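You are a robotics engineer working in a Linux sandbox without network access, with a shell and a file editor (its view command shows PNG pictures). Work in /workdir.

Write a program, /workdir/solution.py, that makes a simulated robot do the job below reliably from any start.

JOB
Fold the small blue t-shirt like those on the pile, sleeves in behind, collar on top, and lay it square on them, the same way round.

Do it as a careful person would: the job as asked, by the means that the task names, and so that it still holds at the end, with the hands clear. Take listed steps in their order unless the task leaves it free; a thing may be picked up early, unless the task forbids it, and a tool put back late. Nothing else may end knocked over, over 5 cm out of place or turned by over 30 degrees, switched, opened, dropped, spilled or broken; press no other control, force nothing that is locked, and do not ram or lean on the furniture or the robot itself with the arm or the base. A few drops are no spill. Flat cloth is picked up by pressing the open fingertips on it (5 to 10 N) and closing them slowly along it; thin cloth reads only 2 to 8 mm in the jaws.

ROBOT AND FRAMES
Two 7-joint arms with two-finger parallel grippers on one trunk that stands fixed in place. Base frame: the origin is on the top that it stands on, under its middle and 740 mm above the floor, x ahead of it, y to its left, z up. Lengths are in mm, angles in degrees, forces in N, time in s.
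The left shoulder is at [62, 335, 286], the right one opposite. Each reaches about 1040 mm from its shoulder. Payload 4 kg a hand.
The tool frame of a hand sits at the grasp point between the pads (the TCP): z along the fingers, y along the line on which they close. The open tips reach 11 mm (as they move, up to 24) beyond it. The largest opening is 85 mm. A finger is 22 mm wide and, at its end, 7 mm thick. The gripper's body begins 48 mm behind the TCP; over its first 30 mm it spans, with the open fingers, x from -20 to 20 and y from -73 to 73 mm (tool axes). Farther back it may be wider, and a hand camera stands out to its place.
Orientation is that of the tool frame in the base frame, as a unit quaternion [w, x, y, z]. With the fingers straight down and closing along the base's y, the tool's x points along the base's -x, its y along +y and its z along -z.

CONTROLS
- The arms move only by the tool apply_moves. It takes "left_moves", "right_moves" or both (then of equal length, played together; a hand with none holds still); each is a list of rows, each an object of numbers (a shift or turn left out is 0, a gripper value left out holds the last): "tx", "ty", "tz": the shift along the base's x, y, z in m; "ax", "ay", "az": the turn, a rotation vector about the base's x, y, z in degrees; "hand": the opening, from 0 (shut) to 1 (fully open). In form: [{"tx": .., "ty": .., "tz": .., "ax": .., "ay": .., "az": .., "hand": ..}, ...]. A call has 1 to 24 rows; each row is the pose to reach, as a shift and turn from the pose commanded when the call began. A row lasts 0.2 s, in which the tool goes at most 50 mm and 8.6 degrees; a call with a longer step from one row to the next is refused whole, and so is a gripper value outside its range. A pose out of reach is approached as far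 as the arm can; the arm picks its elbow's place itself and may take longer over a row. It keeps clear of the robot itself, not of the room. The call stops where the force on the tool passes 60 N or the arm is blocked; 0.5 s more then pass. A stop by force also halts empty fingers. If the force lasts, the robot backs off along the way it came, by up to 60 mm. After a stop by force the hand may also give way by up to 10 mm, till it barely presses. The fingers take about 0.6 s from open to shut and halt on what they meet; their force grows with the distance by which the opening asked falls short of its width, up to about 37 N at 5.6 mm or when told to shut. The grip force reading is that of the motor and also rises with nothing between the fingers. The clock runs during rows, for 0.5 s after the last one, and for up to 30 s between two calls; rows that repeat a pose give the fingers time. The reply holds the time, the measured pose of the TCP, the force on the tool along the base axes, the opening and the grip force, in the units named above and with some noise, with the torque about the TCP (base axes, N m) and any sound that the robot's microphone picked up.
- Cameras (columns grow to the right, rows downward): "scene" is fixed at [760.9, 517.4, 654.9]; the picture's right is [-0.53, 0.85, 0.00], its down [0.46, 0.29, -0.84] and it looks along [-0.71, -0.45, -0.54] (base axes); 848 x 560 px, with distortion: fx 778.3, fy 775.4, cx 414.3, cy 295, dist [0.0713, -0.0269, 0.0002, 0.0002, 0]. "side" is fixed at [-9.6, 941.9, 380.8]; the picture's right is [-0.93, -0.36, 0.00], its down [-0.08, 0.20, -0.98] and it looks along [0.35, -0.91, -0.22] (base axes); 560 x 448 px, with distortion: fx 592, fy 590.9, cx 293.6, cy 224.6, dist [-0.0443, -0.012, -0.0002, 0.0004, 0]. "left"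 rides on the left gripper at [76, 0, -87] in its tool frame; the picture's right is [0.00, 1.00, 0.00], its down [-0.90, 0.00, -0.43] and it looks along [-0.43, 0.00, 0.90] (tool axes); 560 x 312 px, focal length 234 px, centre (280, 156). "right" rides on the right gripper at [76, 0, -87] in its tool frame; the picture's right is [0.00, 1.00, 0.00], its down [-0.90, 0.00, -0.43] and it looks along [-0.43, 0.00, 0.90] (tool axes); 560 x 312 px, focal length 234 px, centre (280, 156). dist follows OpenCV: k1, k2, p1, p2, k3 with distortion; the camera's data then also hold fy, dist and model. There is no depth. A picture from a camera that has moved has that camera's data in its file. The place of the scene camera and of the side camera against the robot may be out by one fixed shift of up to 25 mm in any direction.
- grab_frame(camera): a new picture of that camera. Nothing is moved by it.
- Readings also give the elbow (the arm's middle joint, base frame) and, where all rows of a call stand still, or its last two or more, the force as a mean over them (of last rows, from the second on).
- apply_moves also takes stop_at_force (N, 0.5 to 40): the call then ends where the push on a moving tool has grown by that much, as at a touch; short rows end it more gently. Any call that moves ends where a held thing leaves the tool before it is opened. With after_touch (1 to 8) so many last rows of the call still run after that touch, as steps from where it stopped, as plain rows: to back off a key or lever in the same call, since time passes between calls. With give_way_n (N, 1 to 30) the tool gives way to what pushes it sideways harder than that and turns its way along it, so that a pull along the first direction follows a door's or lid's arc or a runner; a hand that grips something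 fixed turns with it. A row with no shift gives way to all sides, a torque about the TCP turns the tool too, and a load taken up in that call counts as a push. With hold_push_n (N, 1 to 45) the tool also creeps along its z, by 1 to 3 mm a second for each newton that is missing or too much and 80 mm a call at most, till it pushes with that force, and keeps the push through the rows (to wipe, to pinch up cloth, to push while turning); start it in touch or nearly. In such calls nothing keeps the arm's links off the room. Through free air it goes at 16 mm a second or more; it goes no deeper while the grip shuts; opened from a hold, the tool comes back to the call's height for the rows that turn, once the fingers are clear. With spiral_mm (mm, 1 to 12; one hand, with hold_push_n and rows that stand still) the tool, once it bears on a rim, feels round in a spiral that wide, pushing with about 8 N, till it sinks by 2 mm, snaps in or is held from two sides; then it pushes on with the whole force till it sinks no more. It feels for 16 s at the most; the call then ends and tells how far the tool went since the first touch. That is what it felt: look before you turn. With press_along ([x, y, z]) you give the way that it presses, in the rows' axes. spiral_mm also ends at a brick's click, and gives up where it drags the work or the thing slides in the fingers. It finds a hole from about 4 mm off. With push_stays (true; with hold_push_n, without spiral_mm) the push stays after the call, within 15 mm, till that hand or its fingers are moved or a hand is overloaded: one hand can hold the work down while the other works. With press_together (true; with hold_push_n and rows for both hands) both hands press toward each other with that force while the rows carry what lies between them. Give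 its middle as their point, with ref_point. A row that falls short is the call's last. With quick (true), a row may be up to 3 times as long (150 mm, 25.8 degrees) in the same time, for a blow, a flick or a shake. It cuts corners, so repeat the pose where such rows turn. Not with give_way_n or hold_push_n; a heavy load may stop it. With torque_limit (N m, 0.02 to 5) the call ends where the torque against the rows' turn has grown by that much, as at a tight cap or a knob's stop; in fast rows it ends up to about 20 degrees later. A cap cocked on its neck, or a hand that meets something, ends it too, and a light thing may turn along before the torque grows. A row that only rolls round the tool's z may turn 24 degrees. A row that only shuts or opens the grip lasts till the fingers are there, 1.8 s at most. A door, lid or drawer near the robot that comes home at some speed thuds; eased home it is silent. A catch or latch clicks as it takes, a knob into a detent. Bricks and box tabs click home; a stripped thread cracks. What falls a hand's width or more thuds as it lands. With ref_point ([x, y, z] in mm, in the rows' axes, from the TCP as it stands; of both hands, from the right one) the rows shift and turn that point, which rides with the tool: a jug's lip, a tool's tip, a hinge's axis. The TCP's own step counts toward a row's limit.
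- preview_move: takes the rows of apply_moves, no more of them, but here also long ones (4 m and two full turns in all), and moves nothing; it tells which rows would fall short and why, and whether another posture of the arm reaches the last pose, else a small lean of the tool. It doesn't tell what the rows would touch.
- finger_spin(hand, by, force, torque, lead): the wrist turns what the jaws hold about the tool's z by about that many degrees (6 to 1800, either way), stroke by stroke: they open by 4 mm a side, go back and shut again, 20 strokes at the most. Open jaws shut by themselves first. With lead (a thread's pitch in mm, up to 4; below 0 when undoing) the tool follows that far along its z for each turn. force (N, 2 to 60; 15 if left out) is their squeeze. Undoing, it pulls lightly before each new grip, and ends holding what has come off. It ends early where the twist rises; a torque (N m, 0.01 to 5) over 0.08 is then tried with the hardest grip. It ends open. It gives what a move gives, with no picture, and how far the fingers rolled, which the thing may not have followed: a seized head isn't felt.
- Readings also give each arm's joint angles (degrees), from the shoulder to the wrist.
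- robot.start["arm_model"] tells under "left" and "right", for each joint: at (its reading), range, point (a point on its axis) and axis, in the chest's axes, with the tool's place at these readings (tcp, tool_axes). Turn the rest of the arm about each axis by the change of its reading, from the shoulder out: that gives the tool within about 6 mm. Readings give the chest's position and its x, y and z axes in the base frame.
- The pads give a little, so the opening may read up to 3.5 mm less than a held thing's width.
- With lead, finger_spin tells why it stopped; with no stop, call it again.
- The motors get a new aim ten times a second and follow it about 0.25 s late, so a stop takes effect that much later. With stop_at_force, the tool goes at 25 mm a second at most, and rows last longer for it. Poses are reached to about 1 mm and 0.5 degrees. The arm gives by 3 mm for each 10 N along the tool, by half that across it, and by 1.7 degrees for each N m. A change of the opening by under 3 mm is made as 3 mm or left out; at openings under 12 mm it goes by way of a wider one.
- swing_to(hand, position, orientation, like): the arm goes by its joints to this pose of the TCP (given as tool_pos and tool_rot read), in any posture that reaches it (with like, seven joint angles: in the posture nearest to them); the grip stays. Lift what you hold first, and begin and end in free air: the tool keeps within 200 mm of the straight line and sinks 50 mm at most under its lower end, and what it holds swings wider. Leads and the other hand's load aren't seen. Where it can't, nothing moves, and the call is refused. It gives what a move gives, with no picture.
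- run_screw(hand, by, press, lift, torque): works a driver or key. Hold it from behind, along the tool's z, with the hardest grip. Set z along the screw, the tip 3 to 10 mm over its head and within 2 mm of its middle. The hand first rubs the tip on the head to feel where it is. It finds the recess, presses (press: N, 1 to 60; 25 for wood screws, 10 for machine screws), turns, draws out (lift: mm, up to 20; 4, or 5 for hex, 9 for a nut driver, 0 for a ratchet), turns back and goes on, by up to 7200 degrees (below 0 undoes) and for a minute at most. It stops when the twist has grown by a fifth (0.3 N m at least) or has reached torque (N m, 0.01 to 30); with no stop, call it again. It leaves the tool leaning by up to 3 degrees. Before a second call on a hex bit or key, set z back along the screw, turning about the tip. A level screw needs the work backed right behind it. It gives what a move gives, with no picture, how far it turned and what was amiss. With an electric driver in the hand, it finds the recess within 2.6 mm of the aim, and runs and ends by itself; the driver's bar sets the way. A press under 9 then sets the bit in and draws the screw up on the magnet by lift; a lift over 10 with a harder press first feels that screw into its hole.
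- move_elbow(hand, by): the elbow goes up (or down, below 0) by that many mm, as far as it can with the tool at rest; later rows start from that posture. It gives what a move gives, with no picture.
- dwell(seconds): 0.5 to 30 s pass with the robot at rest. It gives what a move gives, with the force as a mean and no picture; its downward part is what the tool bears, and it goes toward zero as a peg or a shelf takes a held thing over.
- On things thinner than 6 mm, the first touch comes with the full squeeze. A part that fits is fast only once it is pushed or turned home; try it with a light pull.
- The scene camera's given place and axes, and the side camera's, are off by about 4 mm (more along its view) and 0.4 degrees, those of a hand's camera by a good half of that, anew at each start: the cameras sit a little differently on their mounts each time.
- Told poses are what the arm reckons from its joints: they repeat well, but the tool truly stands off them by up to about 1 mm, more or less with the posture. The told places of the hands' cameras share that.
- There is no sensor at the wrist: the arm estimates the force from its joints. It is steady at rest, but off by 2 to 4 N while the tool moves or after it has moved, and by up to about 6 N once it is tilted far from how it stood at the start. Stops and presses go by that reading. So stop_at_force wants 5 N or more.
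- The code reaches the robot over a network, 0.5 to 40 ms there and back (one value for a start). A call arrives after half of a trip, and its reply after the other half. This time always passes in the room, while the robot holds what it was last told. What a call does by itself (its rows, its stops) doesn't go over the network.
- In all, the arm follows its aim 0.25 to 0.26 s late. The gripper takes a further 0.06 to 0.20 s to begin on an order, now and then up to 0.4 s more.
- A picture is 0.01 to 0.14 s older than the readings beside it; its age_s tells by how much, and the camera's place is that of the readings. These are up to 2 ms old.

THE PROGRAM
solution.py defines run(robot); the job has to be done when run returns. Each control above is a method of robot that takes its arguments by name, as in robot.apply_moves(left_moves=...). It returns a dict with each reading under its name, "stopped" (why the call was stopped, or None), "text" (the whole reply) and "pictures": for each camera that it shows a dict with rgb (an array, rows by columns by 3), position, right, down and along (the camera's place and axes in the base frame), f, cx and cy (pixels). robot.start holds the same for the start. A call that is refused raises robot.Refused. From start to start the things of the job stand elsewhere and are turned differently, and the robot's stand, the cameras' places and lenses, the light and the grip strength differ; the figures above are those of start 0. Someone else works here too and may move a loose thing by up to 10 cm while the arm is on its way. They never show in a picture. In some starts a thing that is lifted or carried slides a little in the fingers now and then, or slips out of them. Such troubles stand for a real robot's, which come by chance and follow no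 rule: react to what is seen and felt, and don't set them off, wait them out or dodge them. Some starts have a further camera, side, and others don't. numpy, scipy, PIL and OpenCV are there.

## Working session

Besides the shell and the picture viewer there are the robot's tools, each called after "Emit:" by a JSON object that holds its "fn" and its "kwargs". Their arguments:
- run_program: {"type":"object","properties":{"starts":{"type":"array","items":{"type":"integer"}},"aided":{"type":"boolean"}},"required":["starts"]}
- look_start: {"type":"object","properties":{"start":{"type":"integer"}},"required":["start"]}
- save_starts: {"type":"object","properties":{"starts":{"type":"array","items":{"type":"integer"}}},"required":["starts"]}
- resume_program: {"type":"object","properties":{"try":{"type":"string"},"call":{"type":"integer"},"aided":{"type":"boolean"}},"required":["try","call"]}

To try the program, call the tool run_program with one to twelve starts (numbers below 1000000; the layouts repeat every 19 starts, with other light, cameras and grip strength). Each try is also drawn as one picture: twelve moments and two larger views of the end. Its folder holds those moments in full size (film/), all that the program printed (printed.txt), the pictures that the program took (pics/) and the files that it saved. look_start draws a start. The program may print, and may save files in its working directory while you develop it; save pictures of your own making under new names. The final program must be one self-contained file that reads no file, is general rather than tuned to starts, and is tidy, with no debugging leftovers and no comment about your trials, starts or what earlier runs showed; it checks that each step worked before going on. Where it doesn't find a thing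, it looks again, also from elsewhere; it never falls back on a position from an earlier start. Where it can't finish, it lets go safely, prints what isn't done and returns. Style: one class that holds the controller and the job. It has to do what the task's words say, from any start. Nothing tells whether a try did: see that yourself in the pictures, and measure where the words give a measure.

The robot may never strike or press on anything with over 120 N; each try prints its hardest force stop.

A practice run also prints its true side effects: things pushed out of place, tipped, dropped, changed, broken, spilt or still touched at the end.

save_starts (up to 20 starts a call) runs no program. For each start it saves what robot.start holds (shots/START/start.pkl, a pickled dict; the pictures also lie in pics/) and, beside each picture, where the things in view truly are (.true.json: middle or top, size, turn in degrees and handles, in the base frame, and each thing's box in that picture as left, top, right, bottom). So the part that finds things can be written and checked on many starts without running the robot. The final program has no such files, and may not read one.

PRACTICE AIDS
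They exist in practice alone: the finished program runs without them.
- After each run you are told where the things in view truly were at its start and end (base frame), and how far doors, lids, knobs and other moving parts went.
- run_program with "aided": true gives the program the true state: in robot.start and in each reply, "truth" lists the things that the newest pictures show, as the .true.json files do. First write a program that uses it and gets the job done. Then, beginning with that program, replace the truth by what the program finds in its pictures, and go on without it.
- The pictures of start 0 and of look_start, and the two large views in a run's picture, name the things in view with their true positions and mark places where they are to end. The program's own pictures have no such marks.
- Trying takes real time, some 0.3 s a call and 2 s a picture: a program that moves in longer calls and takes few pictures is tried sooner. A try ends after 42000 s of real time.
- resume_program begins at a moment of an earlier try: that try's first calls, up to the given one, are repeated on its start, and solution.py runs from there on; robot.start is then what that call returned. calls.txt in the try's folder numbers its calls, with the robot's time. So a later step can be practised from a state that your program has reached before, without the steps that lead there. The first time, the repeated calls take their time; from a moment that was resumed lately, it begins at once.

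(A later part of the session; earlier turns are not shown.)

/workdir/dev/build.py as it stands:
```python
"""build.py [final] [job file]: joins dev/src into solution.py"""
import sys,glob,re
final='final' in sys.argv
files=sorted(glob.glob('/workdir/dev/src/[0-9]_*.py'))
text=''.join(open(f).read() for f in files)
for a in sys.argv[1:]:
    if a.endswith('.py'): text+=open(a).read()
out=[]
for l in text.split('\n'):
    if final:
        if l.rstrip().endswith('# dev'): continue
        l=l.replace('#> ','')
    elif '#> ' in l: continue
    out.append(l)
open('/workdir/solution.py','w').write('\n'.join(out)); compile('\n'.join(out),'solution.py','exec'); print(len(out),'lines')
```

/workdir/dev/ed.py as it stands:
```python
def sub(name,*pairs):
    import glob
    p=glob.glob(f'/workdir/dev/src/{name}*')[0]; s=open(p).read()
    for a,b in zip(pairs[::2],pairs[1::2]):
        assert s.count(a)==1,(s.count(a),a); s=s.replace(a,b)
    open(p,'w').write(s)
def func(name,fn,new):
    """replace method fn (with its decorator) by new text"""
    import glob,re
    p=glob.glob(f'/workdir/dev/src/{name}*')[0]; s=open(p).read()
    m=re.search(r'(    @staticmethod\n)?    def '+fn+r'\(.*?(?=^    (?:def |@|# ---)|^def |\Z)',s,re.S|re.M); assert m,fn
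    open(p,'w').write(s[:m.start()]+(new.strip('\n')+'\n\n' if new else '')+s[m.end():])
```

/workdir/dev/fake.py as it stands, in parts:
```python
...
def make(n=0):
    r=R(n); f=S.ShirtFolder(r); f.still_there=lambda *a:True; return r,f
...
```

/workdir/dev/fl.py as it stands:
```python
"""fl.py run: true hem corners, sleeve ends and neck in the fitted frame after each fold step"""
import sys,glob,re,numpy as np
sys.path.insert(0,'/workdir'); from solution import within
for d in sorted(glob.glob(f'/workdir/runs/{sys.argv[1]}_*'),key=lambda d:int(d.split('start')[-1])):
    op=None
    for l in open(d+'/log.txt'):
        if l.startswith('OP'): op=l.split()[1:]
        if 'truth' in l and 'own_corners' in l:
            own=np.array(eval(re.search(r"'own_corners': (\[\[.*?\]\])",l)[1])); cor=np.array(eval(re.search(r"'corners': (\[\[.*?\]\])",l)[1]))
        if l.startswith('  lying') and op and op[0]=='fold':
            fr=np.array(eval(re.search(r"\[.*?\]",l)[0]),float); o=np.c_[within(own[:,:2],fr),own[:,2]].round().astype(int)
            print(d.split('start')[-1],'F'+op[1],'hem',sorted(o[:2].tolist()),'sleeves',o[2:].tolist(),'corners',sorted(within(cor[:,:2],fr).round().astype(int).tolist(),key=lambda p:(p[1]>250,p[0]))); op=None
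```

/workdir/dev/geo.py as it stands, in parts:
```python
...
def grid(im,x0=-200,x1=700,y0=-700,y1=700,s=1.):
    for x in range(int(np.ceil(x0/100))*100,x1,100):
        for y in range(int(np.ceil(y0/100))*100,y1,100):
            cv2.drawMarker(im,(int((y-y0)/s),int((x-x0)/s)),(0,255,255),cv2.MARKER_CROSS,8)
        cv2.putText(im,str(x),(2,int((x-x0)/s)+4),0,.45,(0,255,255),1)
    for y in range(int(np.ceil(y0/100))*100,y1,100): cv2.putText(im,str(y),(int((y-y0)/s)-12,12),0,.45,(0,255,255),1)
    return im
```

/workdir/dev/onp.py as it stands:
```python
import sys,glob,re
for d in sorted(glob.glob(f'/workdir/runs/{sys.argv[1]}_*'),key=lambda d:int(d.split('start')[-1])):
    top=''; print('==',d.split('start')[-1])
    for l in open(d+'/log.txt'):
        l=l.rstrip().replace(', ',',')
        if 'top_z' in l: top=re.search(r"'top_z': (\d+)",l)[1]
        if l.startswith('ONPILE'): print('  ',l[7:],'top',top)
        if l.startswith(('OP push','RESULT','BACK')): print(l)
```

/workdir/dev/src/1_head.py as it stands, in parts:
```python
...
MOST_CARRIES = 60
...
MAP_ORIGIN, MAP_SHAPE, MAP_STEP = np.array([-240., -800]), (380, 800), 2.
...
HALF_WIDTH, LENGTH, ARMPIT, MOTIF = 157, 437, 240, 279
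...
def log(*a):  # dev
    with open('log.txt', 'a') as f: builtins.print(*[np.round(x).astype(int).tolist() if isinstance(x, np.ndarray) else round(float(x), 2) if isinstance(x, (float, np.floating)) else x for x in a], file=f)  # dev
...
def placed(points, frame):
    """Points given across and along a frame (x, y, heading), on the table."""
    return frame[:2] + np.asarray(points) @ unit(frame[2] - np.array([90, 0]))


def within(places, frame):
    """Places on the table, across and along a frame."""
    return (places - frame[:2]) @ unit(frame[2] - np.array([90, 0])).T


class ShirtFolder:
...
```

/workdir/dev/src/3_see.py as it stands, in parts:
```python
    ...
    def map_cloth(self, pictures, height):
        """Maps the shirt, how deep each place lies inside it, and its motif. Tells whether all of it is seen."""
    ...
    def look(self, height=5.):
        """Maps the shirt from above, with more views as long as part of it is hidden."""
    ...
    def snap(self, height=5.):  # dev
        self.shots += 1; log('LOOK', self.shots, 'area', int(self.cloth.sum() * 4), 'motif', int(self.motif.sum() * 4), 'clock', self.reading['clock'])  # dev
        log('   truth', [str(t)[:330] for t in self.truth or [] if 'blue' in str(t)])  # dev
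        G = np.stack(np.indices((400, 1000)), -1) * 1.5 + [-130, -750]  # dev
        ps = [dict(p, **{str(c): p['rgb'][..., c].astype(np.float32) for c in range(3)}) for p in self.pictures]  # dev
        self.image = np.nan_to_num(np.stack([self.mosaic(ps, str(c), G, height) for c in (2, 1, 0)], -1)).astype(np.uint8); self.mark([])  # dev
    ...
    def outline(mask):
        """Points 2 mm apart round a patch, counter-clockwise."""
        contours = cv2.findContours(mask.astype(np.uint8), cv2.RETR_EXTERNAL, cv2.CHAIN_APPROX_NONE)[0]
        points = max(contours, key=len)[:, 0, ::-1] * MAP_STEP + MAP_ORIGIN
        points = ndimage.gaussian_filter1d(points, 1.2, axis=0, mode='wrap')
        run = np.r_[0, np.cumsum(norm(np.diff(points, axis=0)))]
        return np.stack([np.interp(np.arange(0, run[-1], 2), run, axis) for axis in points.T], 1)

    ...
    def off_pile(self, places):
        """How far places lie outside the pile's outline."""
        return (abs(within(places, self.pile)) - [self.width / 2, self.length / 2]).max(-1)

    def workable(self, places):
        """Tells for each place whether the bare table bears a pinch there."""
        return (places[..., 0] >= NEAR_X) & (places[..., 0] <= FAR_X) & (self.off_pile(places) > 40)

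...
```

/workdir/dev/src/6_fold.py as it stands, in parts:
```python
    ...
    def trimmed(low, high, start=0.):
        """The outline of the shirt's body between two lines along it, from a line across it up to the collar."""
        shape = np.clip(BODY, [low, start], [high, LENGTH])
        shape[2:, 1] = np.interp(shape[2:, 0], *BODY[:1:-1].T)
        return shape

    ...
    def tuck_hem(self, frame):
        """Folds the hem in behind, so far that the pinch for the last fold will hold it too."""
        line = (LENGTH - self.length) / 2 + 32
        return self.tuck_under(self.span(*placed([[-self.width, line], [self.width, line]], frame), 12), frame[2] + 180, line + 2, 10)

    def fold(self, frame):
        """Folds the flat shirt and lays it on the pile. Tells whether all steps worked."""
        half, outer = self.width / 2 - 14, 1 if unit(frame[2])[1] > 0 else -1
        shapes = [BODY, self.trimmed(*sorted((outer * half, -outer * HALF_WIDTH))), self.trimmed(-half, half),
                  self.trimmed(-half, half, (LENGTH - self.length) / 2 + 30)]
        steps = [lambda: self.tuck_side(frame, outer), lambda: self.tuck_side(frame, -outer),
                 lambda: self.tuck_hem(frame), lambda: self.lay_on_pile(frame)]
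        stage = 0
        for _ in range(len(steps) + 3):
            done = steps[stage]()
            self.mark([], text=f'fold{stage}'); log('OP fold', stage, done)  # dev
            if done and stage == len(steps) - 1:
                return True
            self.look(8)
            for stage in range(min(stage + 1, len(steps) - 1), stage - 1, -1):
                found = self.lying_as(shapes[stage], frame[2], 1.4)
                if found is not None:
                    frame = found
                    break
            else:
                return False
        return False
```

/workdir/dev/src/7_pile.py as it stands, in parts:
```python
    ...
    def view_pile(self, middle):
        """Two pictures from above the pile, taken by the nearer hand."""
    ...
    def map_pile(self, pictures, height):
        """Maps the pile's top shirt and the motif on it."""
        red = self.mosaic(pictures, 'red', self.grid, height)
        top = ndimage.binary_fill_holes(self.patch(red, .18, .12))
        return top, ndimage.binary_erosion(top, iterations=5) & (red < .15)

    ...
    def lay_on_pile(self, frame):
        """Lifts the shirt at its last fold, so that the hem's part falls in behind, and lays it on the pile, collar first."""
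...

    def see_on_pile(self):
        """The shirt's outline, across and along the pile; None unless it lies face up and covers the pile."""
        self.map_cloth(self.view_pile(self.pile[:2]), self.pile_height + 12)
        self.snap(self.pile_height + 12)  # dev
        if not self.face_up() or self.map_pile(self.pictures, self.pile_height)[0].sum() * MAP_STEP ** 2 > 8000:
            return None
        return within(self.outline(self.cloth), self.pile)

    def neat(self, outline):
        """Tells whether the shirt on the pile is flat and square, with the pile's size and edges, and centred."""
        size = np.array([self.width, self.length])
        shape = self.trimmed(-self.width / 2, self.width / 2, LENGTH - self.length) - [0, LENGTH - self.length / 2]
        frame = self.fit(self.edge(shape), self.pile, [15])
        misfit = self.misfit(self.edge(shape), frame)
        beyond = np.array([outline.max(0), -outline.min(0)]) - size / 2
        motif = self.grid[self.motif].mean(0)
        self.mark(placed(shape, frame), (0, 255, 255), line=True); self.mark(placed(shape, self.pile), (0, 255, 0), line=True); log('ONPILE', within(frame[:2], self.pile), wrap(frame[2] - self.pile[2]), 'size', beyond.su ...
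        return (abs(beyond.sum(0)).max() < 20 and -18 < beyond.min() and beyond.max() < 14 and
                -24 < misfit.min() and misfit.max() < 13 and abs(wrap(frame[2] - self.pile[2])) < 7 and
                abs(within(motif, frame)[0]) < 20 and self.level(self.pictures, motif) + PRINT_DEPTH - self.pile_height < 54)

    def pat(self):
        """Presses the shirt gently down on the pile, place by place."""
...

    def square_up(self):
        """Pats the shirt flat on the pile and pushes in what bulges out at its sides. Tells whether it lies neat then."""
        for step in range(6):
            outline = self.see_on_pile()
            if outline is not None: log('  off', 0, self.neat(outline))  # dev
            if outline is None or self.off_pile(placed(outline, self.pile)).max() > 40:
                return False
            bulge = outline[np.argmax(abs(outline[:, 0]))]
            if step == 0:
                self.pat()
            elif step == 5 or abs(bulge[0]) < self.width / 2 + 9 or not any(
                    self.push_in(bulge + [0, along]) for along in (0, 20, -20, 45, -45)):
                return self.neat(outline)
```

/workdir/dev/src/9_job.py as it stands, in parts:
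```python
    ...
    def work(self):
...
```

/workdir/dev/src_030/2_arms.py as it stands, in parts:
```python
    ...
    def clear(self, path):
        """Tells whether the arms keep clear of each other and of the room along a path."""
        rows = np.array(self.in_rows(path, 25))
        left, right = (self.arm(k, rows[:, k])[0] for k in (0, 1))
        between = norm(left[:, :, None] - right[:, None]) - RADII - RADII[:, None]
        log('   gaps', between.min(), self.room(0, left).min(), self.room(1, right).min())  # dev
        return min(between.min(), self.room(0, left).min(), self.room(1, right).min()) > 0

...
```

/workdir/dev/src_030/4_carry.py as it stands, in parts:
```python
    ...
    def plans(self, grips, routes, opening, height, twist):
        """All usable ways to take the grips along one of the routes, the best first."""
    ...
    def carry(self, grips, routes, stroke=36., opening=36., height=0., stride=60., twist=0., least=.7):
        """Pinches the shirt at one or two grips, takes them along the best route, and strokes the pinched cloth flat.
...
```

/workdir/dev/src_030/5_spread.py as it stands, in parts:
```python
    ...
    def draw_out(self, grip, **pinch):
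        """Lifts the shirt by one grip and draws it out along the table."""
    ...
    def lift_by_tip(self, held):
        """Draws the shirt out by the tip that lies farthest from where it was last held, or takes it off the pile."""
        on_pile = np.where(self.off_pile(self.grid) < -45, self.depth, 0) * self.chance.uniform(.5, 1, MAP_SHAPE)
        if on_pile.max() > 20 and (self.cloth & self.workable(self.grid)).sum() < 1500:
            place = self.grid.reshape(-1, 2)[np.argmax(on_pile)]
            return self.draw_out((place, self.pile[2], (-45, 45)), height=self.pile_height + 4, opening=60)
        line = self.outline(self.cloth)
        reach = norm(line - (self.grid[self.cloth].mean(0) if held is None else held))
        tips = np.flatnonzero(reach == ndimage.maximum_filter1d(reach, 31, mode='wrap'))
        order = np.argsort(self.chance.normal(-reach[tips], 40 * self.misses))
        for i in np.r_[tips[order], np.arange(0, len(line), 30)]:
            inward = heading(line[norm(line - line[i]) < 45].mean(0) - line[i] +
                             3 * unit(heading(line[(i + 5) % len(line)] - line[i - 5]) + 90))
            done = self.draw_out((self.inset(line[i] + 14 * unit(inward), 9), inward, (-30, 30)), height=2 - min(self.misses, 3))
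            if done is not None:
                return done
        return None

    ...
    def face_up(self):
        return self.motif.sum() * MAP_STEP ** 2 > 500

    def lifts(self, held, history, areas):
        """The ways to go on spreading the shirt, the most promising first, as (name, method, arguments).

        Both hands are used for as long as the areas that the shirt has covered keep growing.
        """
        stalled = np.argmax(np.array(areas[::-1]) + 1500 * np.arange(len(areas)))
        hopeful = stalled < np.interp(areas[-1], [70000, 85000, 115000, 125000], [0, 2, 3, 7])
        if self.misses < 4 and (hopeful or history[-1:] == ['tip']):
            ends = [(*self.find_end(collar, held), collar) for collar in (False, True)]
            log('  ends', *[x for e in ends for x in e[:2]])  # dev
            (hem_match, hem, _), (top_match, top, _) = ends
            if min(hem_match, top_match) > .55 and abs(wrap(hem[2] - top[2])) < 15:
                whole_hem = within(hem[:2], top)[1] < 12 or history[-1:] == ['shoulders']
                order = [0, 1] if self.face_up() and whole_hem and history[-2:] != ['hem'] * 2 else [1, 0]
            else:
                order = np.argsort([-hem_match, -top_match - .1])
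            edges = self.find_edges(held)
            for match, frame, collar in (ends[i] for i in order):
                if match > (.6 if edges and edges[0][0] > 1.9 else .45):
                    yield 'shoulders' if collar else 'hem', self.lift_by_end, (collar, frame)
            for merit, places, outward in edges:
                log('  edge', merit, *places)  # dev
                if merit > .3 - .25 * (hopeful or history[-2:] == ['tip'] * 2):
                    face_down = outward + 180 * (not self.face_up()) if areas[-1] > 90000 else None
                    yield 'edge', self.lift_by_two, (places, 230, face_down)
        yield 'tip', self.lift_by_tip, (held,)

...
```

```bash
cd /workdir/dev; python3 onp.py 033 | cut -c1-150; python3 fl.py 033 | cut -c1-220; diff src_030/7_pile.py src/7_pile.py | head -60; diff src_030/6_fold.py src/6_fold.py
```

```text
== 53
RESULT fast 0
   [13,4] 2.19 size [47,-4] beyond [53,1,-6,-5] misfit [-17,35] motif [-9,-39] thick 47 top 87
== 57
RESULT fast 0
   [8,6] -5.2 size [51,6] beyond [20,3,31,3] misfit [-14,39] motif [-2,-35] thick 36 top 95
   [6,2] -4.52 size [51,10] beyond [19,3,32,7] misfit [-17,37] motif [-5,-29] thick 30 top 91
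OP push [0] [134,377,55,12,-29,-6,0]
   [7,2] -4.11 size [45,11] beyond [20,4,25,7] misfit [-18,31] motif [-5,-28] thick 30 top 91
OP push [0] [121,383,55,22,-28,-11,0]
   [7,2] -4.49 size [45,10] beyond [20,3,25,7] misfit [-17,31] motif [-5,-29] thick 31 top 91
OP push [0] [120,383,55,22,-28,-11,0]
   [6,2] -4.27 size [44,10] beyond [20,3,24,7] misfit [-18,31] motif [-5,-29] thick 30 top 91
OP push [0] [119,384,55,22,-28,-11,0]
   [6,2] -4.19 size [43,11] beyond [20,4,24,7] misfit [-18,30] motif [-5,-29] thick 33 top 91
   [6,2] -4.19 size [43,11] beyond [20,4,24,7] misfit [-18,30] motif [-5,-29] thick 33 top 91
== 58
RESULT fast 0
   [-1,3] -0.13 size [16,7] beyond [3,3,13,4] misfit [-11,11] motif [-4,-39] thick 61 top 99
   [-2,1] 0.6 size [14,11] beyond [3,5,11,6] misfit [-15,9] motif [-5,-35] thick 50 top 92
OP push [0] [121,392,52,21,-28,-11,0]
   [-1,1] 0.02 size [16,10] beyond [3,5,13,6] misfit [-15,12] motif [-6,-35] thick 51 top 91
OP push [0] [114,390,52,21,-28,-11,0]
   [-1,1] 0.17 size [16,11] beyond [3,5,13,6] misfit [-15,11] motif [-6,-35] thick 52 top 91
OP push [0] [116,390,52,21,-28,-11,0]
   [-1,1] -0.08 size [16,11] beyond [3,5,13,6] misfit [-15,12] motif [-6,-34] thick 51 top 91
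OP push [0] [115,390,52,21,-28,-11,0]
   [-1,1] -0.03 size [16,11] beyond [3,5,13,6] misfit [-15,11] motif [-6,-35] thick 52 top 91
   [-1,1] -0.03 size [16,11] beyond [3,5,13,6] misfit [-15,11] motif [-6,-35] thick 52 top 91
== 60
RESULT fast 1
   [-5,-2] -0.37 size [43,4] beyond [18,-1,25,5] misfit [-8,23] motif [-8,-36] thick 35 top 91
   [-9,-3] 1.18 size [41,8] beyond [16,1,25,8] misfit [-9,27] motif [-10,-34] thick 28 top 88
OP push [0] [134,379,61,1,-30,-1,0]
   [-6,-3] -1.03 size [41,8] beyond [16,1,25,8] misfit [-11,22] motif [-12,-34] thick 30 top 88
OP push [0] [131,378,61,11,-29,-6,0]
   [-8,-3] 0.88 size [39,8] beyond [16,1,23,8] misfit [-11,25] motif [-11,-33] thick 30 top 88
OP push [0] [117,379,61,21,-28,-11,0]
   [-7,-3] 0.35 size [37,8] beyond [16,1,21,8] misfit [-11,25] motif [-11,-34] thick 28 top 88
OP push [0] [121,382,61,21,-28,-11,0]
   [-8,-3] 0.84 size [38,8] beyond [16,1,21,8] misfit [-10,26] motif [-11,-33] thick 29 top 88
   [-8,-3] 0.84 size [38,8] beyond [16,1,21,8] misfit [-10,26] motif [-11,-33] thick 29 top 88
== 61
RESULT fast 0
   [-1,3] 1.65 size [84,15] beyond [61,14,23,2] misfit [-6,59] motif [10,-30] thick 42 top 81
== 62
RESULT fast 1
   [1,6] -1.66 size [22,6] beyond [13,7,9,-1] misfit [-10,12] motif [-9,-37] thick 36 top 87
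   [0,6] -1.32 size [22,7] beyond [13,8,9,-1] misfit [-12,12] motif [-10,-34] thick 34 top 87
OP push [1] [197,-643,52,-178,0,0,0]
   [-2,6] -0.02 size [11,8] beyond [1,8,10,-1] misfit [-11,9] motif [-9,-34] thick 33 top 87
OP push [1] [192,-395,55,2,-18,-1,0]
   [-3,6] -0.15 size [9,8] beyond [1,8,9,0] misfit [-12,7] motif [-9,-34] thick 35 top 87
   [-3,6] -0.15 size [9,8] beyond [1,8,9,0] misfit [-12,7] motif [-9,-34] thick 35 top 87
== 64
RESULT fast 1
   [-6,-2] -0.97 size [13,4] beyond [0,1,13,3] misfit [-12,9] motif [8,-30] thick 39 top 91
   [-7,-5] -2.07 size [13,8] beyond [0,1,13,7] misfit [-10,12] motif [6,-26] thick 29 top 85
OP push [0] [165,391,57,1,-24,-1,0]
   [-6,-5] -1.98 size [12,8] beyond [0,1,12,7] misfit [-10,9] motif [5,-26] thick 33 top 85
OP push [0] [130,390,58,11,-29,-6,0]
   [-5,-6] -2.74 size [7,8] beyond [0,1,8,8] misfit [-10,8] motif [5,-25] thick 32 top 85
   [-5,-6] -2.74 size [7,8] beyond [0,1,8,8] misfit [-10,8] motif [5,-25] thick 32 top 85
== 66
RESULT fast 0
   [-5,4] 0.3 size [30,2] beyond [14,6,15,-4] misfit [-8,20] motif [0,-35] thick 41 top 81
   [-8,5] -0.4 size [32,4] beyond [14,7,18,-3] misfit [-9,21] motif [2,-33] thick 27 top 74
OP push [0] [143,387,43,21,-25,-10,0]
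   [14,0] -1.28 size [28,6] beyond [36,3,-9,3] misfit [-9,21] motif [2,-34] thick 30 top 77
OP push [0] [106,669,38,1,0,0,0]
   [-15,-12] 6.9 size [30,15] beyond [-3,-6,33,21] misfit [-9,15] motif [2,-35] thick 28 top 76
OP push [1] [118,375,42,-19,-23,8,0]
OP push [0] [142,374,43,1,-30,-1,0]
   [17,-21] 1.93 size [23,7] beyond [31,-18,-7,25] misfit [-9,14] motif [2,-35] thick 35 top 78
OP push [0] [170,665,38,1,0,0,0]
   [-18,-22] 1.35 size [21,7] beyond [-6,-19,27,25] misfit [-9,13] motif [2,-35] thick 29 top 77
   [-18,-22] 1.35 size [21,7] beyond [-6,-19,27,25] misfit [-9,13] motif [2,-35] thick 29 top 77
== 67
RESULT fast 1
   [3,-1] 2.81 size [38,-3] beyond [23,-3,15,0] misfit [-10,16] motif [1,-37] thick 32 top 89
   [1,-3] 3.21 size [42,4] beyond [25,-1,17,5] misfit [-10,18] motif [-1,-34] thick 28 top 83
OP push [0] [196,659,45,2,0,0,0]
   [-3,-3] 1.22 size [27,6] beyond [8,-1,19,7] misfit [-11,14] motif [0,-34] thick 25 top 93
OP push [0] [134,388,50,2,-30,-1,0]
   [-1,-3] 0.17 size [24,6] beyond [8,-2,16,7] misfit [-11,15] motif [-2,-33] thick 28 top 93
OP push [0] [132,389,50,12,-29,-6,0]
   [0,-3] -0.53 size [23,5] beyond [8,-2,15,7] misfit [-11,15] motif [-3,-33] thick 29 top 93
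OP push [0] [135,392,50,2,-30,-1,0]
   [1,-4] -0.56 size [20,4] beyond [8,-4,12,7] misfit [-11,14] motif [-3,-33] thick 30 top 93
   [1,-4] -0.56 size [20,4] beyond [8,-4,12,7] misfit [-11,14] motif [-3,-33] thick 30 top 93
== 68
RESULT fast 1
== 71
RESULT fast 0
   [-2,6] 2.64 size [15,10] beyond [2,10,13,0] misfit [-12,10] motif [-12,-36] thick 32 top 88
   [-2,6] 2.85 size [15,15] beyond [3,11,12,4] misfit [-13,13] motif [-14,-35] thick 34 top 84
OP push [1] [199,-390,60,-8,-15,2,0]
   [-2,5] 2.59 size [15,15] beyond [2,11,13,4] misfit [-13,13] motif [-14,-35] thick 33 top 84
OP push [1] [197,-389,60,-18,-14,5,0]
   [-2,5] 2.72 size [15,15] beyond [2,11,13,4] misfit [-13,13] motif [-14,-35] thick 33 top 84
OP push [1] [195,-391,60,2,-18,-1,0]
   [-2,5] 2.8 size [15,14] beyond [2,10,13,4] misfit [-13,12] motif [-13,-35] thick 32 top 84
OP push [1] [193,-391,60,2,-18,-1,0]
   [-2,6] 2.8 size [16,14] beyond [3,11,13,4] misfit [-13,13] motif [-13,-35] thick 32 top 84
   [-2,6] 2.8 size [16,14] beyond [3,11,13,4] misfit [-13,13] motif [-13,-35] thick 32 top 84
== 74
RESULT fast 1
   [-3,7] -0.63 size [2,4] beyond [1,9,1,-5] misfit [-14,9] motif [-6,-38] thick 63 top 104
   [-4,5] -0.96 size [5,9] beyond [3,11,2,-1] misfit [-15,11] motif [-3,-33] thick 49 top 95
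   [-4,5] -0.96 size [5,9] beyond [3,11,2,-1] misfit [-15,11] motif [-3,-33] thick 49 top 95
53 F0 hem [[-147, 1, 3], [10, 18, 2]] sleeves [[-64, 343, 1], [-134, 282, 3]] corners [[-147, 1], [83, 9], [-138, 387], [89, 425]]
53 F1 hem [[-14, 5, 2], [23, 26, 2]] sleeves [[-9, 337, 18], [-62, 323, 1]] corners [[-73, 0], [78, 8], [-78, 411], [74, 422]]
53 F2 hem [[-21, 214, 8], [74, 244, 3]] sleeves [[-11, 331, 18], [-64, 320, 1]] corners [[-78, 135], [84, 148], [-76, 409], [75, 416]]
53 F3 hem [[-80, 127, 48], [22, -16, 61]] sleeves [[-90, 153, 22], [-72, 12, 43]] corners [[-117, -37], [-87, 206], [79, 140], [82, -29]]
57 F0 hem [[-156, 3, 4], [26, -2, 2]] sleeves [[-44, 341, 1], [-222, 349, 11]] corners [[-156, 3], [81, 3], [-230, 342], [79, 427]]
57 F1 hem [[-12, 3, 9], [34, 1, 2]] sleeves [[60, 325, 22], [47, 347, 10]] corners [[-80, 3], [81, 2], [-86, 420], [71, 425]]
57 F2 hem [[-49, 258, 2], [81, 241, 8]] sleeves [[61, 323, 22], [47, 344, 10]] corners [[-80, 143], [85, 143], [-85, 419], [77, 416]]
58 F0 hem [[-152, 10, 5], [-5, 13, 2]] sleeves [[12, 340, 1], [-219, 342, 4]] corners [[-163, 12], [82, 1], [-226, 334], [72, 433]]
58 F1 hem [[-18, 15, 2], [-4, 29, 2]] sleeves [[28, 342, 1], [35, 354, 7]] corners [[-87, 11], [67, -1], [-89, 413], [72, 424]]
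58 F2 hem [[-27, 235, 2], [42, 244, 2]] sleeves [[29, 340, 1], [37, 353, 5]] corners [[-90, 146], [77, 136], [-85, 415], [74, 422]]
60 F0 hem [[-157, 8, 2], [1, -1, 2]] sleeves [[-48, 330, 1], [-222, 328, 9]] corners [[-157, 8], [75, -5], [-222, 328], [73, 437]]
60 F1 hem [[-23, 0, 4], [19, 0, 2]] sleeves [[23, 286, 25], [2, 338, 1]] corners [[-91, -1], [78, 2], [-80, 415], [73, 420]]
60 F2 hem [[-59, 270, 4], [64, 249, 4]] sleeves [[20, 292, 23], [2, 346, 1]] corners [[-89, 145], [72, 139], [-76, 427], [74, 427]]
61 F0 hem [[-150, 12, 13], [2, -1, 2]] sleeves [[-68, 333, 1], [-206, 343, 13]] corners [[-156, 13], [82, 5], [-198, 364], [92, 426]]
61 F1 hem [[-12, 21, 2], [26, 3, 3]] sleeves [[23, 317, 21], [5, 359, 25]] corners [[-82, 9], [83, 6], [-79, 420], [85, 423]]
61 F2 hem [[-20, 222, 6], [73, 182, 2]] sleeves [[25, 321, 22], [5, 363, 24]] corners [[-96, 146], [70, 137], [-77, 428], [85, 427]]
61 F3 hem [[-44, 116, 43], [64, 48, 70]] sleeves [[-23, 196, 1], [-49, 4, 42]] corners [[-79, 222], [-56, -49], [25, 244], [125, -12]]
62 F0 hem [[-149, 8, 4], [13, 1, 2]] sleeves [[-53, 318, 1], [-206, 307, 1]] corners [[-150, 6], [75, 3], [-176, 363], [74, 424]]
62 F1 hem [[-9, 2, 2], [25, 3, 2]] sleeves [[53, 321, 20], [1, 340, 12]] corners [[-91, 6], [77, 5], [-83, 416], [73, 417]]
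62 F2 hem [[-41, 268, 2], [55, 260, 4]] sleeves [[54, 323, 21], [4, 347, 11]] corners [[-89, 145], [74, 143], [-78, 423], [79, 419]]
64 F0 hem [[-157, 5, 5], [21, 0, 11]] sleeves [[-75, 324, 1], [-191, 320, 1]] corners [[-167, 6], [86, 0], [-180, 364], [66, 442]]
64 F1 hem [[-31, 6, 2], [26, 1, 4]] sleeves [[60, 316, 20], [30, 348, 9]] corners [[-98, 11], [82, 1], [-79, 429], [85, 420]]
64 F2 hem [[-62, 222, 3], [37, 246, 1]] sleeves [[60, 315, 20], [30, 347, 9]] corners [[-89, 124], [76, 142], [-70, 437], [89, 416]]
66 F0 hem [[-154, 6, 10], [2, 1, 2]] sleeves [[-39, 332, 1], [-167, 345, 16]] corners [[-162, 8], [77, 0], [-191, 343], [83, 425]]
66 F1 hem [[-24, 6, 2], [18, 5, 2]] sleeves [[43, 328, 21], [23, 351, 13]] corners [[-95, 11], [77, 4], [-84, 423], [82, 421]]
66 F2 hem [[-95, 272, 13], [57, 253, 5]] sleeves [[45, 329, 21], [23, 353, 13]] corners [[-99, 155], [78, 140], [-78, 430], [85, 418]]
67 F0 hem [[-139, 7, 10], [17, 1, 5]] sleeves [[-48, 332, 1], [-108, 361, 11]] corners [[-154, 6], [87, 4], [-159, 382], [88, 418]]
67 F1 hem [[-35, 1, 2], [14, 1, 3]] sleeves [[56, 311, 22], [24, 331, 11]] corners [[-90, 5], [82, 1], [-74, 416], [81, 415]]
67 F2 hem [[-52, 265, 5], [98, 262, 9]] sleeves [[56, 317, 23], [22, 335, 11]] corners [[-81, 142], [92, 143], [-76, 419], [76, 420]]
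68 F0 hem [[-138, 10, 7], [-9, 24, 2]] sleeves [[16, 343, 1], [-175, 338, 1]] corners [[-153, 21], [84, -4], [-185, 351], [87, 431]]
71 F0 hem [[-150, 15, 6], [19, 4, 2]] sleeves [[-63, 337, 1], [-191, 324, 1]] corners [[-150, 15], [78, 9], [-206, 321], [81, 426]]
71 F1 hem [[-21, 5, 10], [25, 4, 2]] sleeves [[47, 315, 26], [21, 350, 14]] corners [[-85, 8], [72, 5], [-75, 422], [71, 425]]
71 F2 hem [[-45, 254, 1], [68, 255, 2]] sleeves [[50, 311, 27], [24, 346, 13]] corners [[-77, 138], [79, 141], [-68, 426], [80, 417]]
74 F0 hem [[-152, 10, 10], [-1, 20, 2]] sleeves [[-27, 327, 1], [-124, 311, 1]] corners [[-152, 10], [80, -3], [-153, 376], [80, 422]]
74 F1 hem [[-17, 9, 2], [11, 24, 1]] sleeves [[-31, 320, 22], [-27, 330, 1]] corners [[-85, 2], [75, 0], [-84, 408], [76, 425]]
74 F2 hem [[-29, 235, 2], [38, 240, 2]] sleeves [[-36, 325, 20], [-30, 335, 1]] corners [[-88, 140], [73, 137], [-83, 418], [76, 429]]
16,17c16,27
<         top = ndimage.binary_fill_holes(self.patch(red, .21, .15))
<         return top, ndimage.binary_erosion(top, iterations=5) & (red < .17)
---
>         top = ndimage.binary_fill_holes(self.patch(red, .18, .12))
>         return top, ndimage.binary_erosion(top, iterations=5) & (red < .15)
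> 
>     def level(self, pictures, place):
>         """The height at which two pictures agree best on what lies round a place."""
>         def agreement(height):
>             shades = [self.sample(picture, 'shade', places, height) for picture in pictures]
>             first, second = ((shade - ndimage.gaussian_filter(shade, 5)).ravel() for shade in shades)
>             return first @ second / (norm(first) * norm(second) + 1e-9)
> 
>         places = place + np.stack(np.indices((80, 70)), -1) * 2. - [80, 70]
>         return max(range(150), key=agreement)
33,34c43,45
<             motifs = [self.grid[self.map_pile([picture], 0)[1]] for picture in pictures]
<             if min(map(len, motifs)) < 50:
---
>             height = self.level(pictures, place)
>             top, motif = self.map_pile(pictures, height - 4)
>             if motif.sum() < 40:
36,39c47
<             feet = np.array([motif.mean(0) for motif in motifs])
<             slopes = [(picture['position'][:2] - foot) / picture['position'][2] for picture, foot in zip(pictures, feet)]
<             height = (feet[0] - feet[1]) @ (slopes[1] - slopes[0]) / norm(slopes[1] - slopes[0]) ** 2
<             edge = self.outline(self.map_pile(pictures, height - 5)[0])
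---
>             edge = self.outline(top)
41c49
<             angle += 90 * np.round(wrap(heading(middle - feet[0] - height * slopes[0]) - angle) / 90)
---
>             angle += 90 * np.round(wrap(heading(middle - self.grid[motif].mean(0)) - angle) / 90)
44,45c52,53
<             if 150 < width < 240 and 190 < length < 280 and 5 < height < 150:
<                 self.pile, self.pile_height, self.width, self.length = np.r_[middle, angle], height + 8, width, length
---
>             if 150 < width < 240 and 190 < length < 280 and 5 < height < 145:
>                 self.pile, self.pile_height, self.width, self.length = np.r_[middle, angle], height + PRINT_DEPTH, width, length
89c97
<         line, hang, top = LENGTH - self.length + 12, self.length - 39, self.pile_height
---
>         line, hang, top = LENGTH - self.length + 4, self.length - 33, self.pile_height
105c113
<         return self.carry(grips, routes, 16, 40, 1 - 1.5 * min(self.misses, 2), 45, least=2 if self.misses else 4.5)
---
>         return self.carry(grips, routes, 16, 40, 1 - 1.5 * min(self.misses, 2), 45)
108c116
<         """Maps the shirt on the pile. Returns the frame of its middle and whether it has the pile's shape and size."""
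---
>         """The shirt's outline, across and along the pile; None unless it lies face up and covers the pile."""
111,112c119,125
<         if not self.face_up():
<             return None, False
---
>         if not self.face_up() or self.map_pile(self.pictures, self.pile_height)[0].sum() * MAP_STEP ** 2 > 8000:
>             return None
>         return within(self.outline(self.cloth), self.pile)
> 
35c35
<         places = self.span(*placed([[side * (self.width / 2 - 20), -30], [side * (self.width / 2 - 32), LENGTH + 30]], frame), 9)
---
>         places = self.span(*placed([[side * (self.width / 2 - 22), -30], [side * (self.width / 2 - 32), LENGTH + 30]], frame), 9)
```

```bash
cd /workdir/dev; cp -r src src_033; cat > e1.py <<'EOF'
from ed import *
func('7','push_in','')
func('7','see_on_pile','''
    def look_on_pile(self):
        """Maps the shirt from above the pile. Tells whether it lies there face up and covers the pile."""
        self.map_cloth(self.view_pile(self.pile[:2]), self.pile_height + 12)
        self.snap(self.pile_height + 12)  # dev
        return (self.face_up() and self.off_pile(self.grid[self.cloth]).max() < 40 and
                self.map_pile(self.pictures, self.pile_height)[0].sum() * MAP_STEP ** 2 < 8000)
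''')
func('7','square_up','''
    def square_up(self):
        """Pats the shirt flat on the pile. Tells whether it lies neat then."""
        if not self.look_on_pile():
            if self.face_up(): self.neat()  # dev
            return False
        self.neat()  # dev
        self.pat()
        return self.look_on_pile() and self.neat()

    def take_off_pile(self):
        """Pinches the shirt where it lies on the pile, and draws it out along the table."""
        self.look_on_pile()
        depth = np.where(self.off_pile(self.grid) < -30, self.depth, 0) * self.chance.uniform(.5, 1, MAP_SHAPE)
        if depth.max() < 12:
            return None
        grip = self.grid.reshape(-1, 2)[np.argmax(depth)], self.pile[2], (-45, 45)
        return self.draw_out(grip, height=self.pile_height + 7 - 4 * min(self.misses, 3), opening=60)
''')
sub('7','def neat(self, outline):','def neat(self):',
"        size = np.array([self.width, self.length])\n","        size, outline = np.array([self.width, self.length]), within(self.outline(self.cloth), self.pile)\n",
"line, hang, top = LENGTH - self.length + 4, self.length - 33, self.pile_height","line, hang, top = LENGTH - self.length + 8, self.length - 45, self.pile_height",
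"self.carry(grips, routes, 16, 40, 1 - 1.5 * min(self.misses, 2), 45)","self.carry(grips, routes, 22, 56, 1 - 1.5 * min(self.misses, 2), 45, least=2 if self.misses else 4.5)")
sub('5','''        """Draws the shirt out by the tip that lies farthest from where it was last held, or takes it off the pile."""
        on_pile = np.where(self.off_pile(self.grid) < -45, self.depth, 0) * self.chance.uniform(.5, 1, MAP_SHAPE)
        if on_pile.max() > 20 and (self.cloth & self.workable(self.grid)).sum() < 1500:
            place = self.grid.reshape(-1, 2)[np.argmax(on_pile)]
            return self.draw_out((place, self.pile[2], (-45, 45)), height=self.pile_height + 4, opening=60)
''','''        """Draws the shirt out by the tip that lies farthest from where it was last held."""
''',
"        stalled = np.argmax(","        if np.median(self.off_pile(self.grid[self.cloth])) < 40:\n            yield 'tip', self.take_off_pile, ()\n            self.look()\n        stalled = np.argmax(")
sub('6','(self.width / 2 - 22), -30','(self.width / 2 - 27), -30','frame[2], 1.4)','frame[2], 1.5)')
EOF
python3 e1.py; cat > job_once.py <<'EOF'

def run(robot):
    f = ShirtFolder(robot); carry, square = f.carry, f.square_up; left = [22]
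    def capped(*a, **k):
        if left[0] <= 0: f.carries = MOST_CARRIES
        n = f.carries; r = carry(*a, **k); left[0] -= f.carries - n
        return r
    def once():
        left[0] = 2; r = square(); log('RESULT neat', r); return r
    f.carry, f.square_up = capped, once
    f.work()
EOF
python3 build.py job_once.py; ls; cat t14.py; grep -h "real" /workdir/runs/033_start53/log.txt | tail -1; for d in /workdir/runs/033_*; do echo $d $(grep -c "^OP" $d/log.txt) $(grep -h " real " $d/log.txt | tail -1); done
```

```text
1138 lines
build.py
core1.py
core2.py
crop.py
data.py
e1.py
ed.py
el.py
ends.py
exp2.py
fake.py
fake0.py
fl.py
geo.py
job_a.py
job_el.py
job_fold.py
job_once.py
job_pile.py
job_roll.py
job_var.py
job_x.py
kin.py
lastn.py
lg.sh
lib0.py
mont.py
old_fold_A.py
onp.py
ops.py
pick.py
pw.py
row.py
sc.py
sheet.py
src
src_030
src_033
t1.py
t10.py
t11.py
t12.py
t13.py
t14.py
t15.py
t16.py
t17.py
t18.py
t19.py
t2.py
t20.py
t3.py
t4.py
t5.py
t6.py
t7.py
t8.py
t9.py
th.py
x.sh
import sys,glob,json,cv2,numpy as np; sys.path.insert(0,'/workdir')
import solution as S; from scipy import ndimage
S.log=lambda *a:None
f=S.ShirtFolder.__new__(S.ShirtFolder); f.grid=np.stack(np.indices(S.MAP_SHAPE),-1)*S.MAP_STEP+S.MAP_ORIGIN; f.pair=S.VIEW.copy(); f.width,f.length=190,230
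class R:
    def grab_frame(s,camera): return {'pictures':{camera:s.p}}
f.robot=R(); f.casts=np.ones((2,3),np.float32)
def pic(j):
    p={k:np.array(v) if isinstance(v,list) else v for k,v in json.load(open(j)).items()}; p['rgb']=cv2.imread(j[:-4]+'png')[...,::-1]; f.robot.p=p; return f.picture(0)
def level(ps,places,hs):
    sc=[]
    for h in hs:
        a,b=(f.sample(p,'shade',places,h) for p in ps); a,b=(x-ndimage.gaussian_filter(x,5) for x in (a,b)); sc.append(np.corrcoef(a.ravel(),b.ravel())[0,1])
    return int(hs[np.argmax(sc)]),round(float(max(sc)),2)
if __name__=='__main__':
  for d in sorted(glob.glob('/workdir/runs/030_*')):
    P=[l for l in open(d+'/log.txt') if l.startswith('PILE')][0]; c=np.array(eval(P[5:P.index(']')+1])); out=[]
    J=[j for j in sorted(glob.glob(d+'/pics/*t.json')) if abs(json.load(open(j))['position'][2]-458)<8 and abs(abs(json.load(open(j))['position'][1]-c[1])-60)<12 and abs(json.load(open(j))['position'][0]-c[0]-48)<25]
    for a,b in list(zip(J[::2],J[1::2]))[:-1]:
        ps=[pic(a),pic(b)]; G=np.stack(np.indices((90,70)),-1)*2.-[90,70]; T=np.stack(np.indices((100,30)),-1)*2.-[130,30]
        out.append((level(ps,c+G,np.arange(10,70)),level(ps,c+T+[0,np.sign(c[1])*145],np.arange(-25,25))))
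    print(d[-2:],out)
  [456.4] rows 3 real 5048 
/workdir/runs/033_start53 10 [456.4] rows 3 real 5048
/workdir/runs/033_start57 20 [664.6] rows 2 real 6478
/workdir/runs/033_start58 16 [533.3] rows 1 real 6584
/workdir/runs/033_start60 15 [530.6] rows 2 real 5535
/workdir/runs/033_start61 18 [707.4] rows 2 real 7259
/workdir/runs/033_start62 13 [525.6] rows 1 real 5798
/workdir/runs/033_start64 16 [638.8] rows 1 real 7217
/workdir/runs/033_start66 17 [557.2] rows 2 real 5155
/workdir/runs/033_start67 17 [572.2] rows 2 real 5741
/workdir/runs/033_start68 22 [725.9] rows 3 real 7676
/workdir/runs/033_start71 13 [435.3] rows 1 real 4203
/workdir/runs/033_start74 11 [430.3] rows 1 real 5354
```

```bash
cd /workdir/dev; grep -n "take_off_pile\|look_on_pile\|see_on_pile\|push_in" src/*.py; cat fake.py | head -70; cat t20.py | head -40; cat t19.py | head -30
```

```text
src/5_spread.py:145:            yield 'tip', self.take_off_pile, ()
src/7_pile.py:115:    def look_on_pile(self):
src/7_pile.py:151:        if not self.look_on_pile():
src/7_pile.py:156:        return self.look_on_pile() and self.neat()
src/7_pile.py:158:    def take_off_pile(self):
src/7_pile.py:160:        self.look_on_pile()
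"""kinematic stand-in: real pictures are replayed, arms tracked by DLS"""
import sys,pickle,numpy as np,os
sys.path.insert(0,'/workdir'); sys.path.insert(0,'/workdir/dev')
import solution as S, kin, geo, core2
from scipy.spatial.transform import Rotation as Rot
np.set_printoptions(suppress=True,linewidth=200,precision=2)
os.makedirs('/tmp/w',exist_ok=True); os.chdir('/tmp/w')
def show(*a): print(*[np.round(x).astype(int).tolist() if isinstance(x, np.ndarray) else round(float(x), 2) if isinstance(x, (float, np.floating)) else x for x in a])
S.log=show
class R:
    class Refused(Exception): pass
    def __init__(s,n=0):
        s.start=pickle.load(open(f'/workdir/shots/{n}/start.pkl','rb')); s.d=dict(s.start,text=''); s.b=core2.Core(s)
    def set(s,d,h,p,Q,q,i):
        q,e=kin.track(s.b,h,q,p,Q.as_matrix()); x,y,z,w=Q.as_quat()
        if e>2: d['text']+=f' XXX {h} short row {i} {p.round()} {e:.0f} {q.round()}'
        d.update({h+'_tool_pos':p.round(1),h+'_tool_rot':[w,x,y,z],h+'_joint angles':q,h+'_elbow':s.b.chain(h,q)[0][3]})
    def swing_to(s,hand,position,orientation,like):
        s.set(s.d,hand,np.array(position),Rot.from_quat(np.roll(orientation,-1)),like,0); return dict(s.d)
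    def preview_move(s,lim=None,**k):
        d=dict(s.d,text='')
        for h in S.HANDS:
            pp=p0=np.array(d[h+'_tool_pos']); Qp=Q0=Rot.from_quat(np.roll(d[h+'_tool_rot'],-1))
            for i,r in enumerate(k.get(h+'_moves',[])):
                p=p0+1000*np.array([r['tx'],r['ty'],r['tz']]); Q=Rot.from_rotvec([r['ax'],r['ay'],r['az']],degrees=True)*Q0
                if lim: assert np.linalg.norm(p-pp)<=50*lim and np.degrees((Q*Qp.inv()).magnitude())<=8.6*lim,'row too long'
                s.set(d,h,p,Q,d[h+'_joint angles'],i); pp,Qp=p,Q
                if 'hand' in r: d[h+'_width']=max(3,85*r['hand'])
        d['clock']+=.5+.2*max(len(v) for v in k.values() if isinstance(v,list))
        return d
    def apply_moves(s,quick=False,**k):
        s.d=s.preview_move(3 if quick else 1,**k); return dict(s.d)
    def grab_frame(s,camera): return dict(s.d,pictures={camera:geo.load(s.file)})
def make(n=0):
    r=R(n); f=S.ShirtFolder(r); f.still_there=lambda *a:True; return r,f
def see(r,f,files,h=5.):
    ps=[]; keep=f.pair.copy(); f.pair[:,6]=85
    for x in files: r.file=x; ps.append(f.picture(0))
    f.pair=keep; ok=f.map_cloth(ps,h); f.snap(h); return ok
def looks(d):
    """picture files of each look of a run folder"""
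    import glob,json
    out=[]
    for f in sorted(glob.glob(d+'/pics/*t.png')):
        if '/000_' in f: continue
        p=json.load(open(f[:-3]+'json'))['position']
        if p[2]<330: continue
        if 'left' in f and p[2]<420: out.append([])
        if out: out[-1].append(f)
    return out
def sheet(ims,w,out='/workdir/pics/m.png'):
    import cv2
    cols=1960//w; flat=[]
    for name,im in ims:
        im=im[70:385,230:770]; im=cv2.resize(im,(w,w*315//540),interpolation=cv2.INTER_AREA if w<540 else cv2.INTER_CUBIC); cv2.putText(im,name,(2,14),0,.5,(0,0,255),2); flat.append(im)
    flat+=[np.zeros_like(flat[0])]*(-len(flat)%cols)
    cv2.imwrite(out,np.vstack([np.hstack(flat[i:i+cols]) for i in range(0,len(flat),cols)]))
from t18 import *
S.log=lambda *a: show(*a) if a[0] in('ONPILE','OP push','   gaps') else 0
f.chance=np.random.default_rng(0); f.misses=0
def travel(g): f.pair=g.copy()
f.travel=travel; f.go=lambda p,s=0:(len(p) and travel(p[-1])) or True
for d in sorted(glob.glob('/workdir/runs/030_*')):
    c,J,V=views(d); print(d[-2:],end=' '); f.pair=S.VIEW.copy()
    f.view_pile=lambda p:[pic(J[0]),pic(J[1])]; f.pile=np.r_[c,0.]; f.find_pile()
    f.view_pile=lambda p:[pic(J[-2]),pic(J[-1])]; print(f.neat(f.see_on_pile()))
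    if d[-2:] in ('19','24','35'):
        for spot in ((110,60),(-110,60),(120,-60),(-120,-60)):
            f.pair=S.PARK.copy(); k=int(c[1]<0); f.pair[k]=np.r_[c[0],c[1]+60*S.SIDES[k],330,0,16,0,85]; print('    ',spot,any(f.push_in(np.array(spot,float)+[0,a]) for a in (0,20,-20,45,-45)))
        go=f.go; f.go=lambda p,s=0:print('    pat',[q[k,[0,1,2,4]].round().tolist() for q in p[1::4]],f.clear(p),f.arm(k,np.array(p)[:,k])[1].max()); f.pat(); f.go=go
from t18 import *
import re
S.log=lambda *a:0
def prof(fr,vs):
    o=S.within(f.outline(f.cloth),fr); return ' '.join('%4d/%3d'%(o[abs(o[:,1]-v)<6,0].min(),o[abs(o[:,1]-v)<6,0].max()) for v in vs)
for d in sorted(glob.glob(f'/workdir/runs/{sys.argv[1]}_*')):
    c,J,V=views(d); T=open(d+'/log.txt').read(); print(d[-2:],end=' ')
    calls=[l.split() for l in open(d+'/calls.txt')]; P=sorted(glob.glob(d+'/pics/*t.json'))[2:]; G=[float(w[1]) for w in calls if w[3]=='grab_frame']
    for op in ('0','1'):
        t=T[T.rindex(f'OP fold {op} True'):]; clock=float(re.search(r'clock ([\d.]+)',t)[1]); fr=np.array(eval(re.search(r'lying (\[.*?\])',t)[1]),float)
        f.map_cloth([pic(j) for j,g in zip(P,G) if abs(g-clock)<.7],8); m=S.within(f.grid[f.motif].mean(0),fr)
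        print('| m %3d'%m[0],prof(fr,(30,215,380) if op=='1' else (30,200)),end=' ')
    f.view_pile=lambda p:[pic(J[0]),pic(J[1])]; f.pile=np.r_[c,0.]; f.find_pile()
    ps=[pic(J[-2]),pic(J[-1])]; f.map_cloth(ps,f.pile_height+38); m=S.within(f.grid[f.motif].mean(0),f.pile);f.map_cloth(ps,f.pile_height+12); print('| m %3d'%m[0],prof(f.pile,(-85,-20,60)))
```

```bash
cd /workdir/dev; cat > t21.py <<'EOF'
from fake import *
import cv2
from scipy import ndimage
S.log=lambda *a:None
r,f=make(0); f.mark=lambda *a,**k:0; f.snap=lambda *a:0; f.fetch_pile=lambda:0; f.width,f.length,f.pile_height=189,229,44
def put(shape,frame):
    m=np.zeros(S.MAP_SHAPE,np.uint8); cv2.fillPoly(m,[((S.placed(shape,frame)-S.MAP_ORIGIN)/2)[:,::-1].round().astype(np.int32)],1); f.cloth=m>0
    a,b=(ndimage.distance_transform_edt(x) for x in (f.cloth,~f.cloth)); f.depth=2*np.where(f.cloth,a-.5,.5-b)
def carry(grips,routes,stroke=36,opening=36,height=0,stride=0,twist=0.,least=0):
    out=[]
    for c,hands,grasp,path in f.plans(grips,routes,opening,height,twist)[:3]:
        f.pair=grasp.copy(); out.append((round(float(c)),hands,bool(f.clear(path))))
    return out
f.carry=carry
for pile in ([164,520,180],[214,520,180],[136,-520,0]):
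    f.pile=np.array(pile,float)
    for w,fr in ((150,[285,-220,90]),(158,[300,-220,84]),(150,[270,-220,102])):
        fr=np.array(fr,float); put(f.trimmed(-w/2,w/2),fr); a=f.tuck_hem(fr); put(f.trimmed(-w/2,w/2,138),fr); print(pile,w,a,f.lay_on_pile(fr))
    put(np.array([[-90,-110],[90,-110],[90,110],[-90,110]]),f.pile); f.look_on_pile=lambda:0; print('  off',f.take_off_pile())
EOF
timeout 500 python3 t21.py
```

```text
[164, 520, 180] 150 [(1, [0, 1], True), (1, [1, 0], True), (5, [0, 1], True)] [(15, [1, 0], True), (18, [1, 0], True), (21, [1, 0], True)]
[164, 520, 180] 158 [(1, [0, 1], True), (1, [1, 0], True), (4, [0, 1], True)] [(16, [1, 0], True), (19, [1, 0], True), (22, [1, 0], True)]
[164, 520, 180] 150 [(1, [0, 1], True), (2, [1, 0], True), (5, [0, 1], True)] [(18, [1, 0], True), (19, [1, 0], True), (22, [1, 0], True)]
  off [(0, [0], True), (1, [0], True), (1, [0], True)]
[214, 520, 180] 150 [(1, [0, 1], True), (1, [1, 0], True), (5, [0, 1], True)] [(6, [1, 0], True), (11, [1, 0], True), (16, [1, 0], True)]
[214, 520, 180] 158 [(1, [0, 1], True), (1, [1, 0], True), (4, [0, 1], True)] [(7, [1, 0], True), (12, [1, 0], True), (16, [1, 0], True)]
[214, 520, 180] 150 [(1, [0, 1], True), (2, [1, 0], True), (5, [0, 1], True)] [(8, [1, 0], True), (12, [1, 0], True), (17, [1, 0], True)]
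  off [(0, [0], True), (0, [0], True), (1, [0], True)]
[136, -520, 0] 150 [(1, [0, 1], True), (1, [1, 0], True), (5, [0, 1], True)] [(8, [0, 1], True), (13, [0, 1], True), (17, [0, 1], True)]
[136, -520, 0] 158 [(1, [0, 1], True), (1, [1, 0], True), (4, [0, 1], True)] [(10, [0, 1], True), (15, [0, 1], True), (19, [0, 1], True)]
[136, -520, 0] 150 [(1, [0, 1], True), (2, [1, 0], True), (5, [0, 1], True)] [(9, [0, 1], True), (13, [0, 1], True), (18, [0, 1], True)]
  off [(0, [1], True), (1, [1], True), (2, [1], True)]
```

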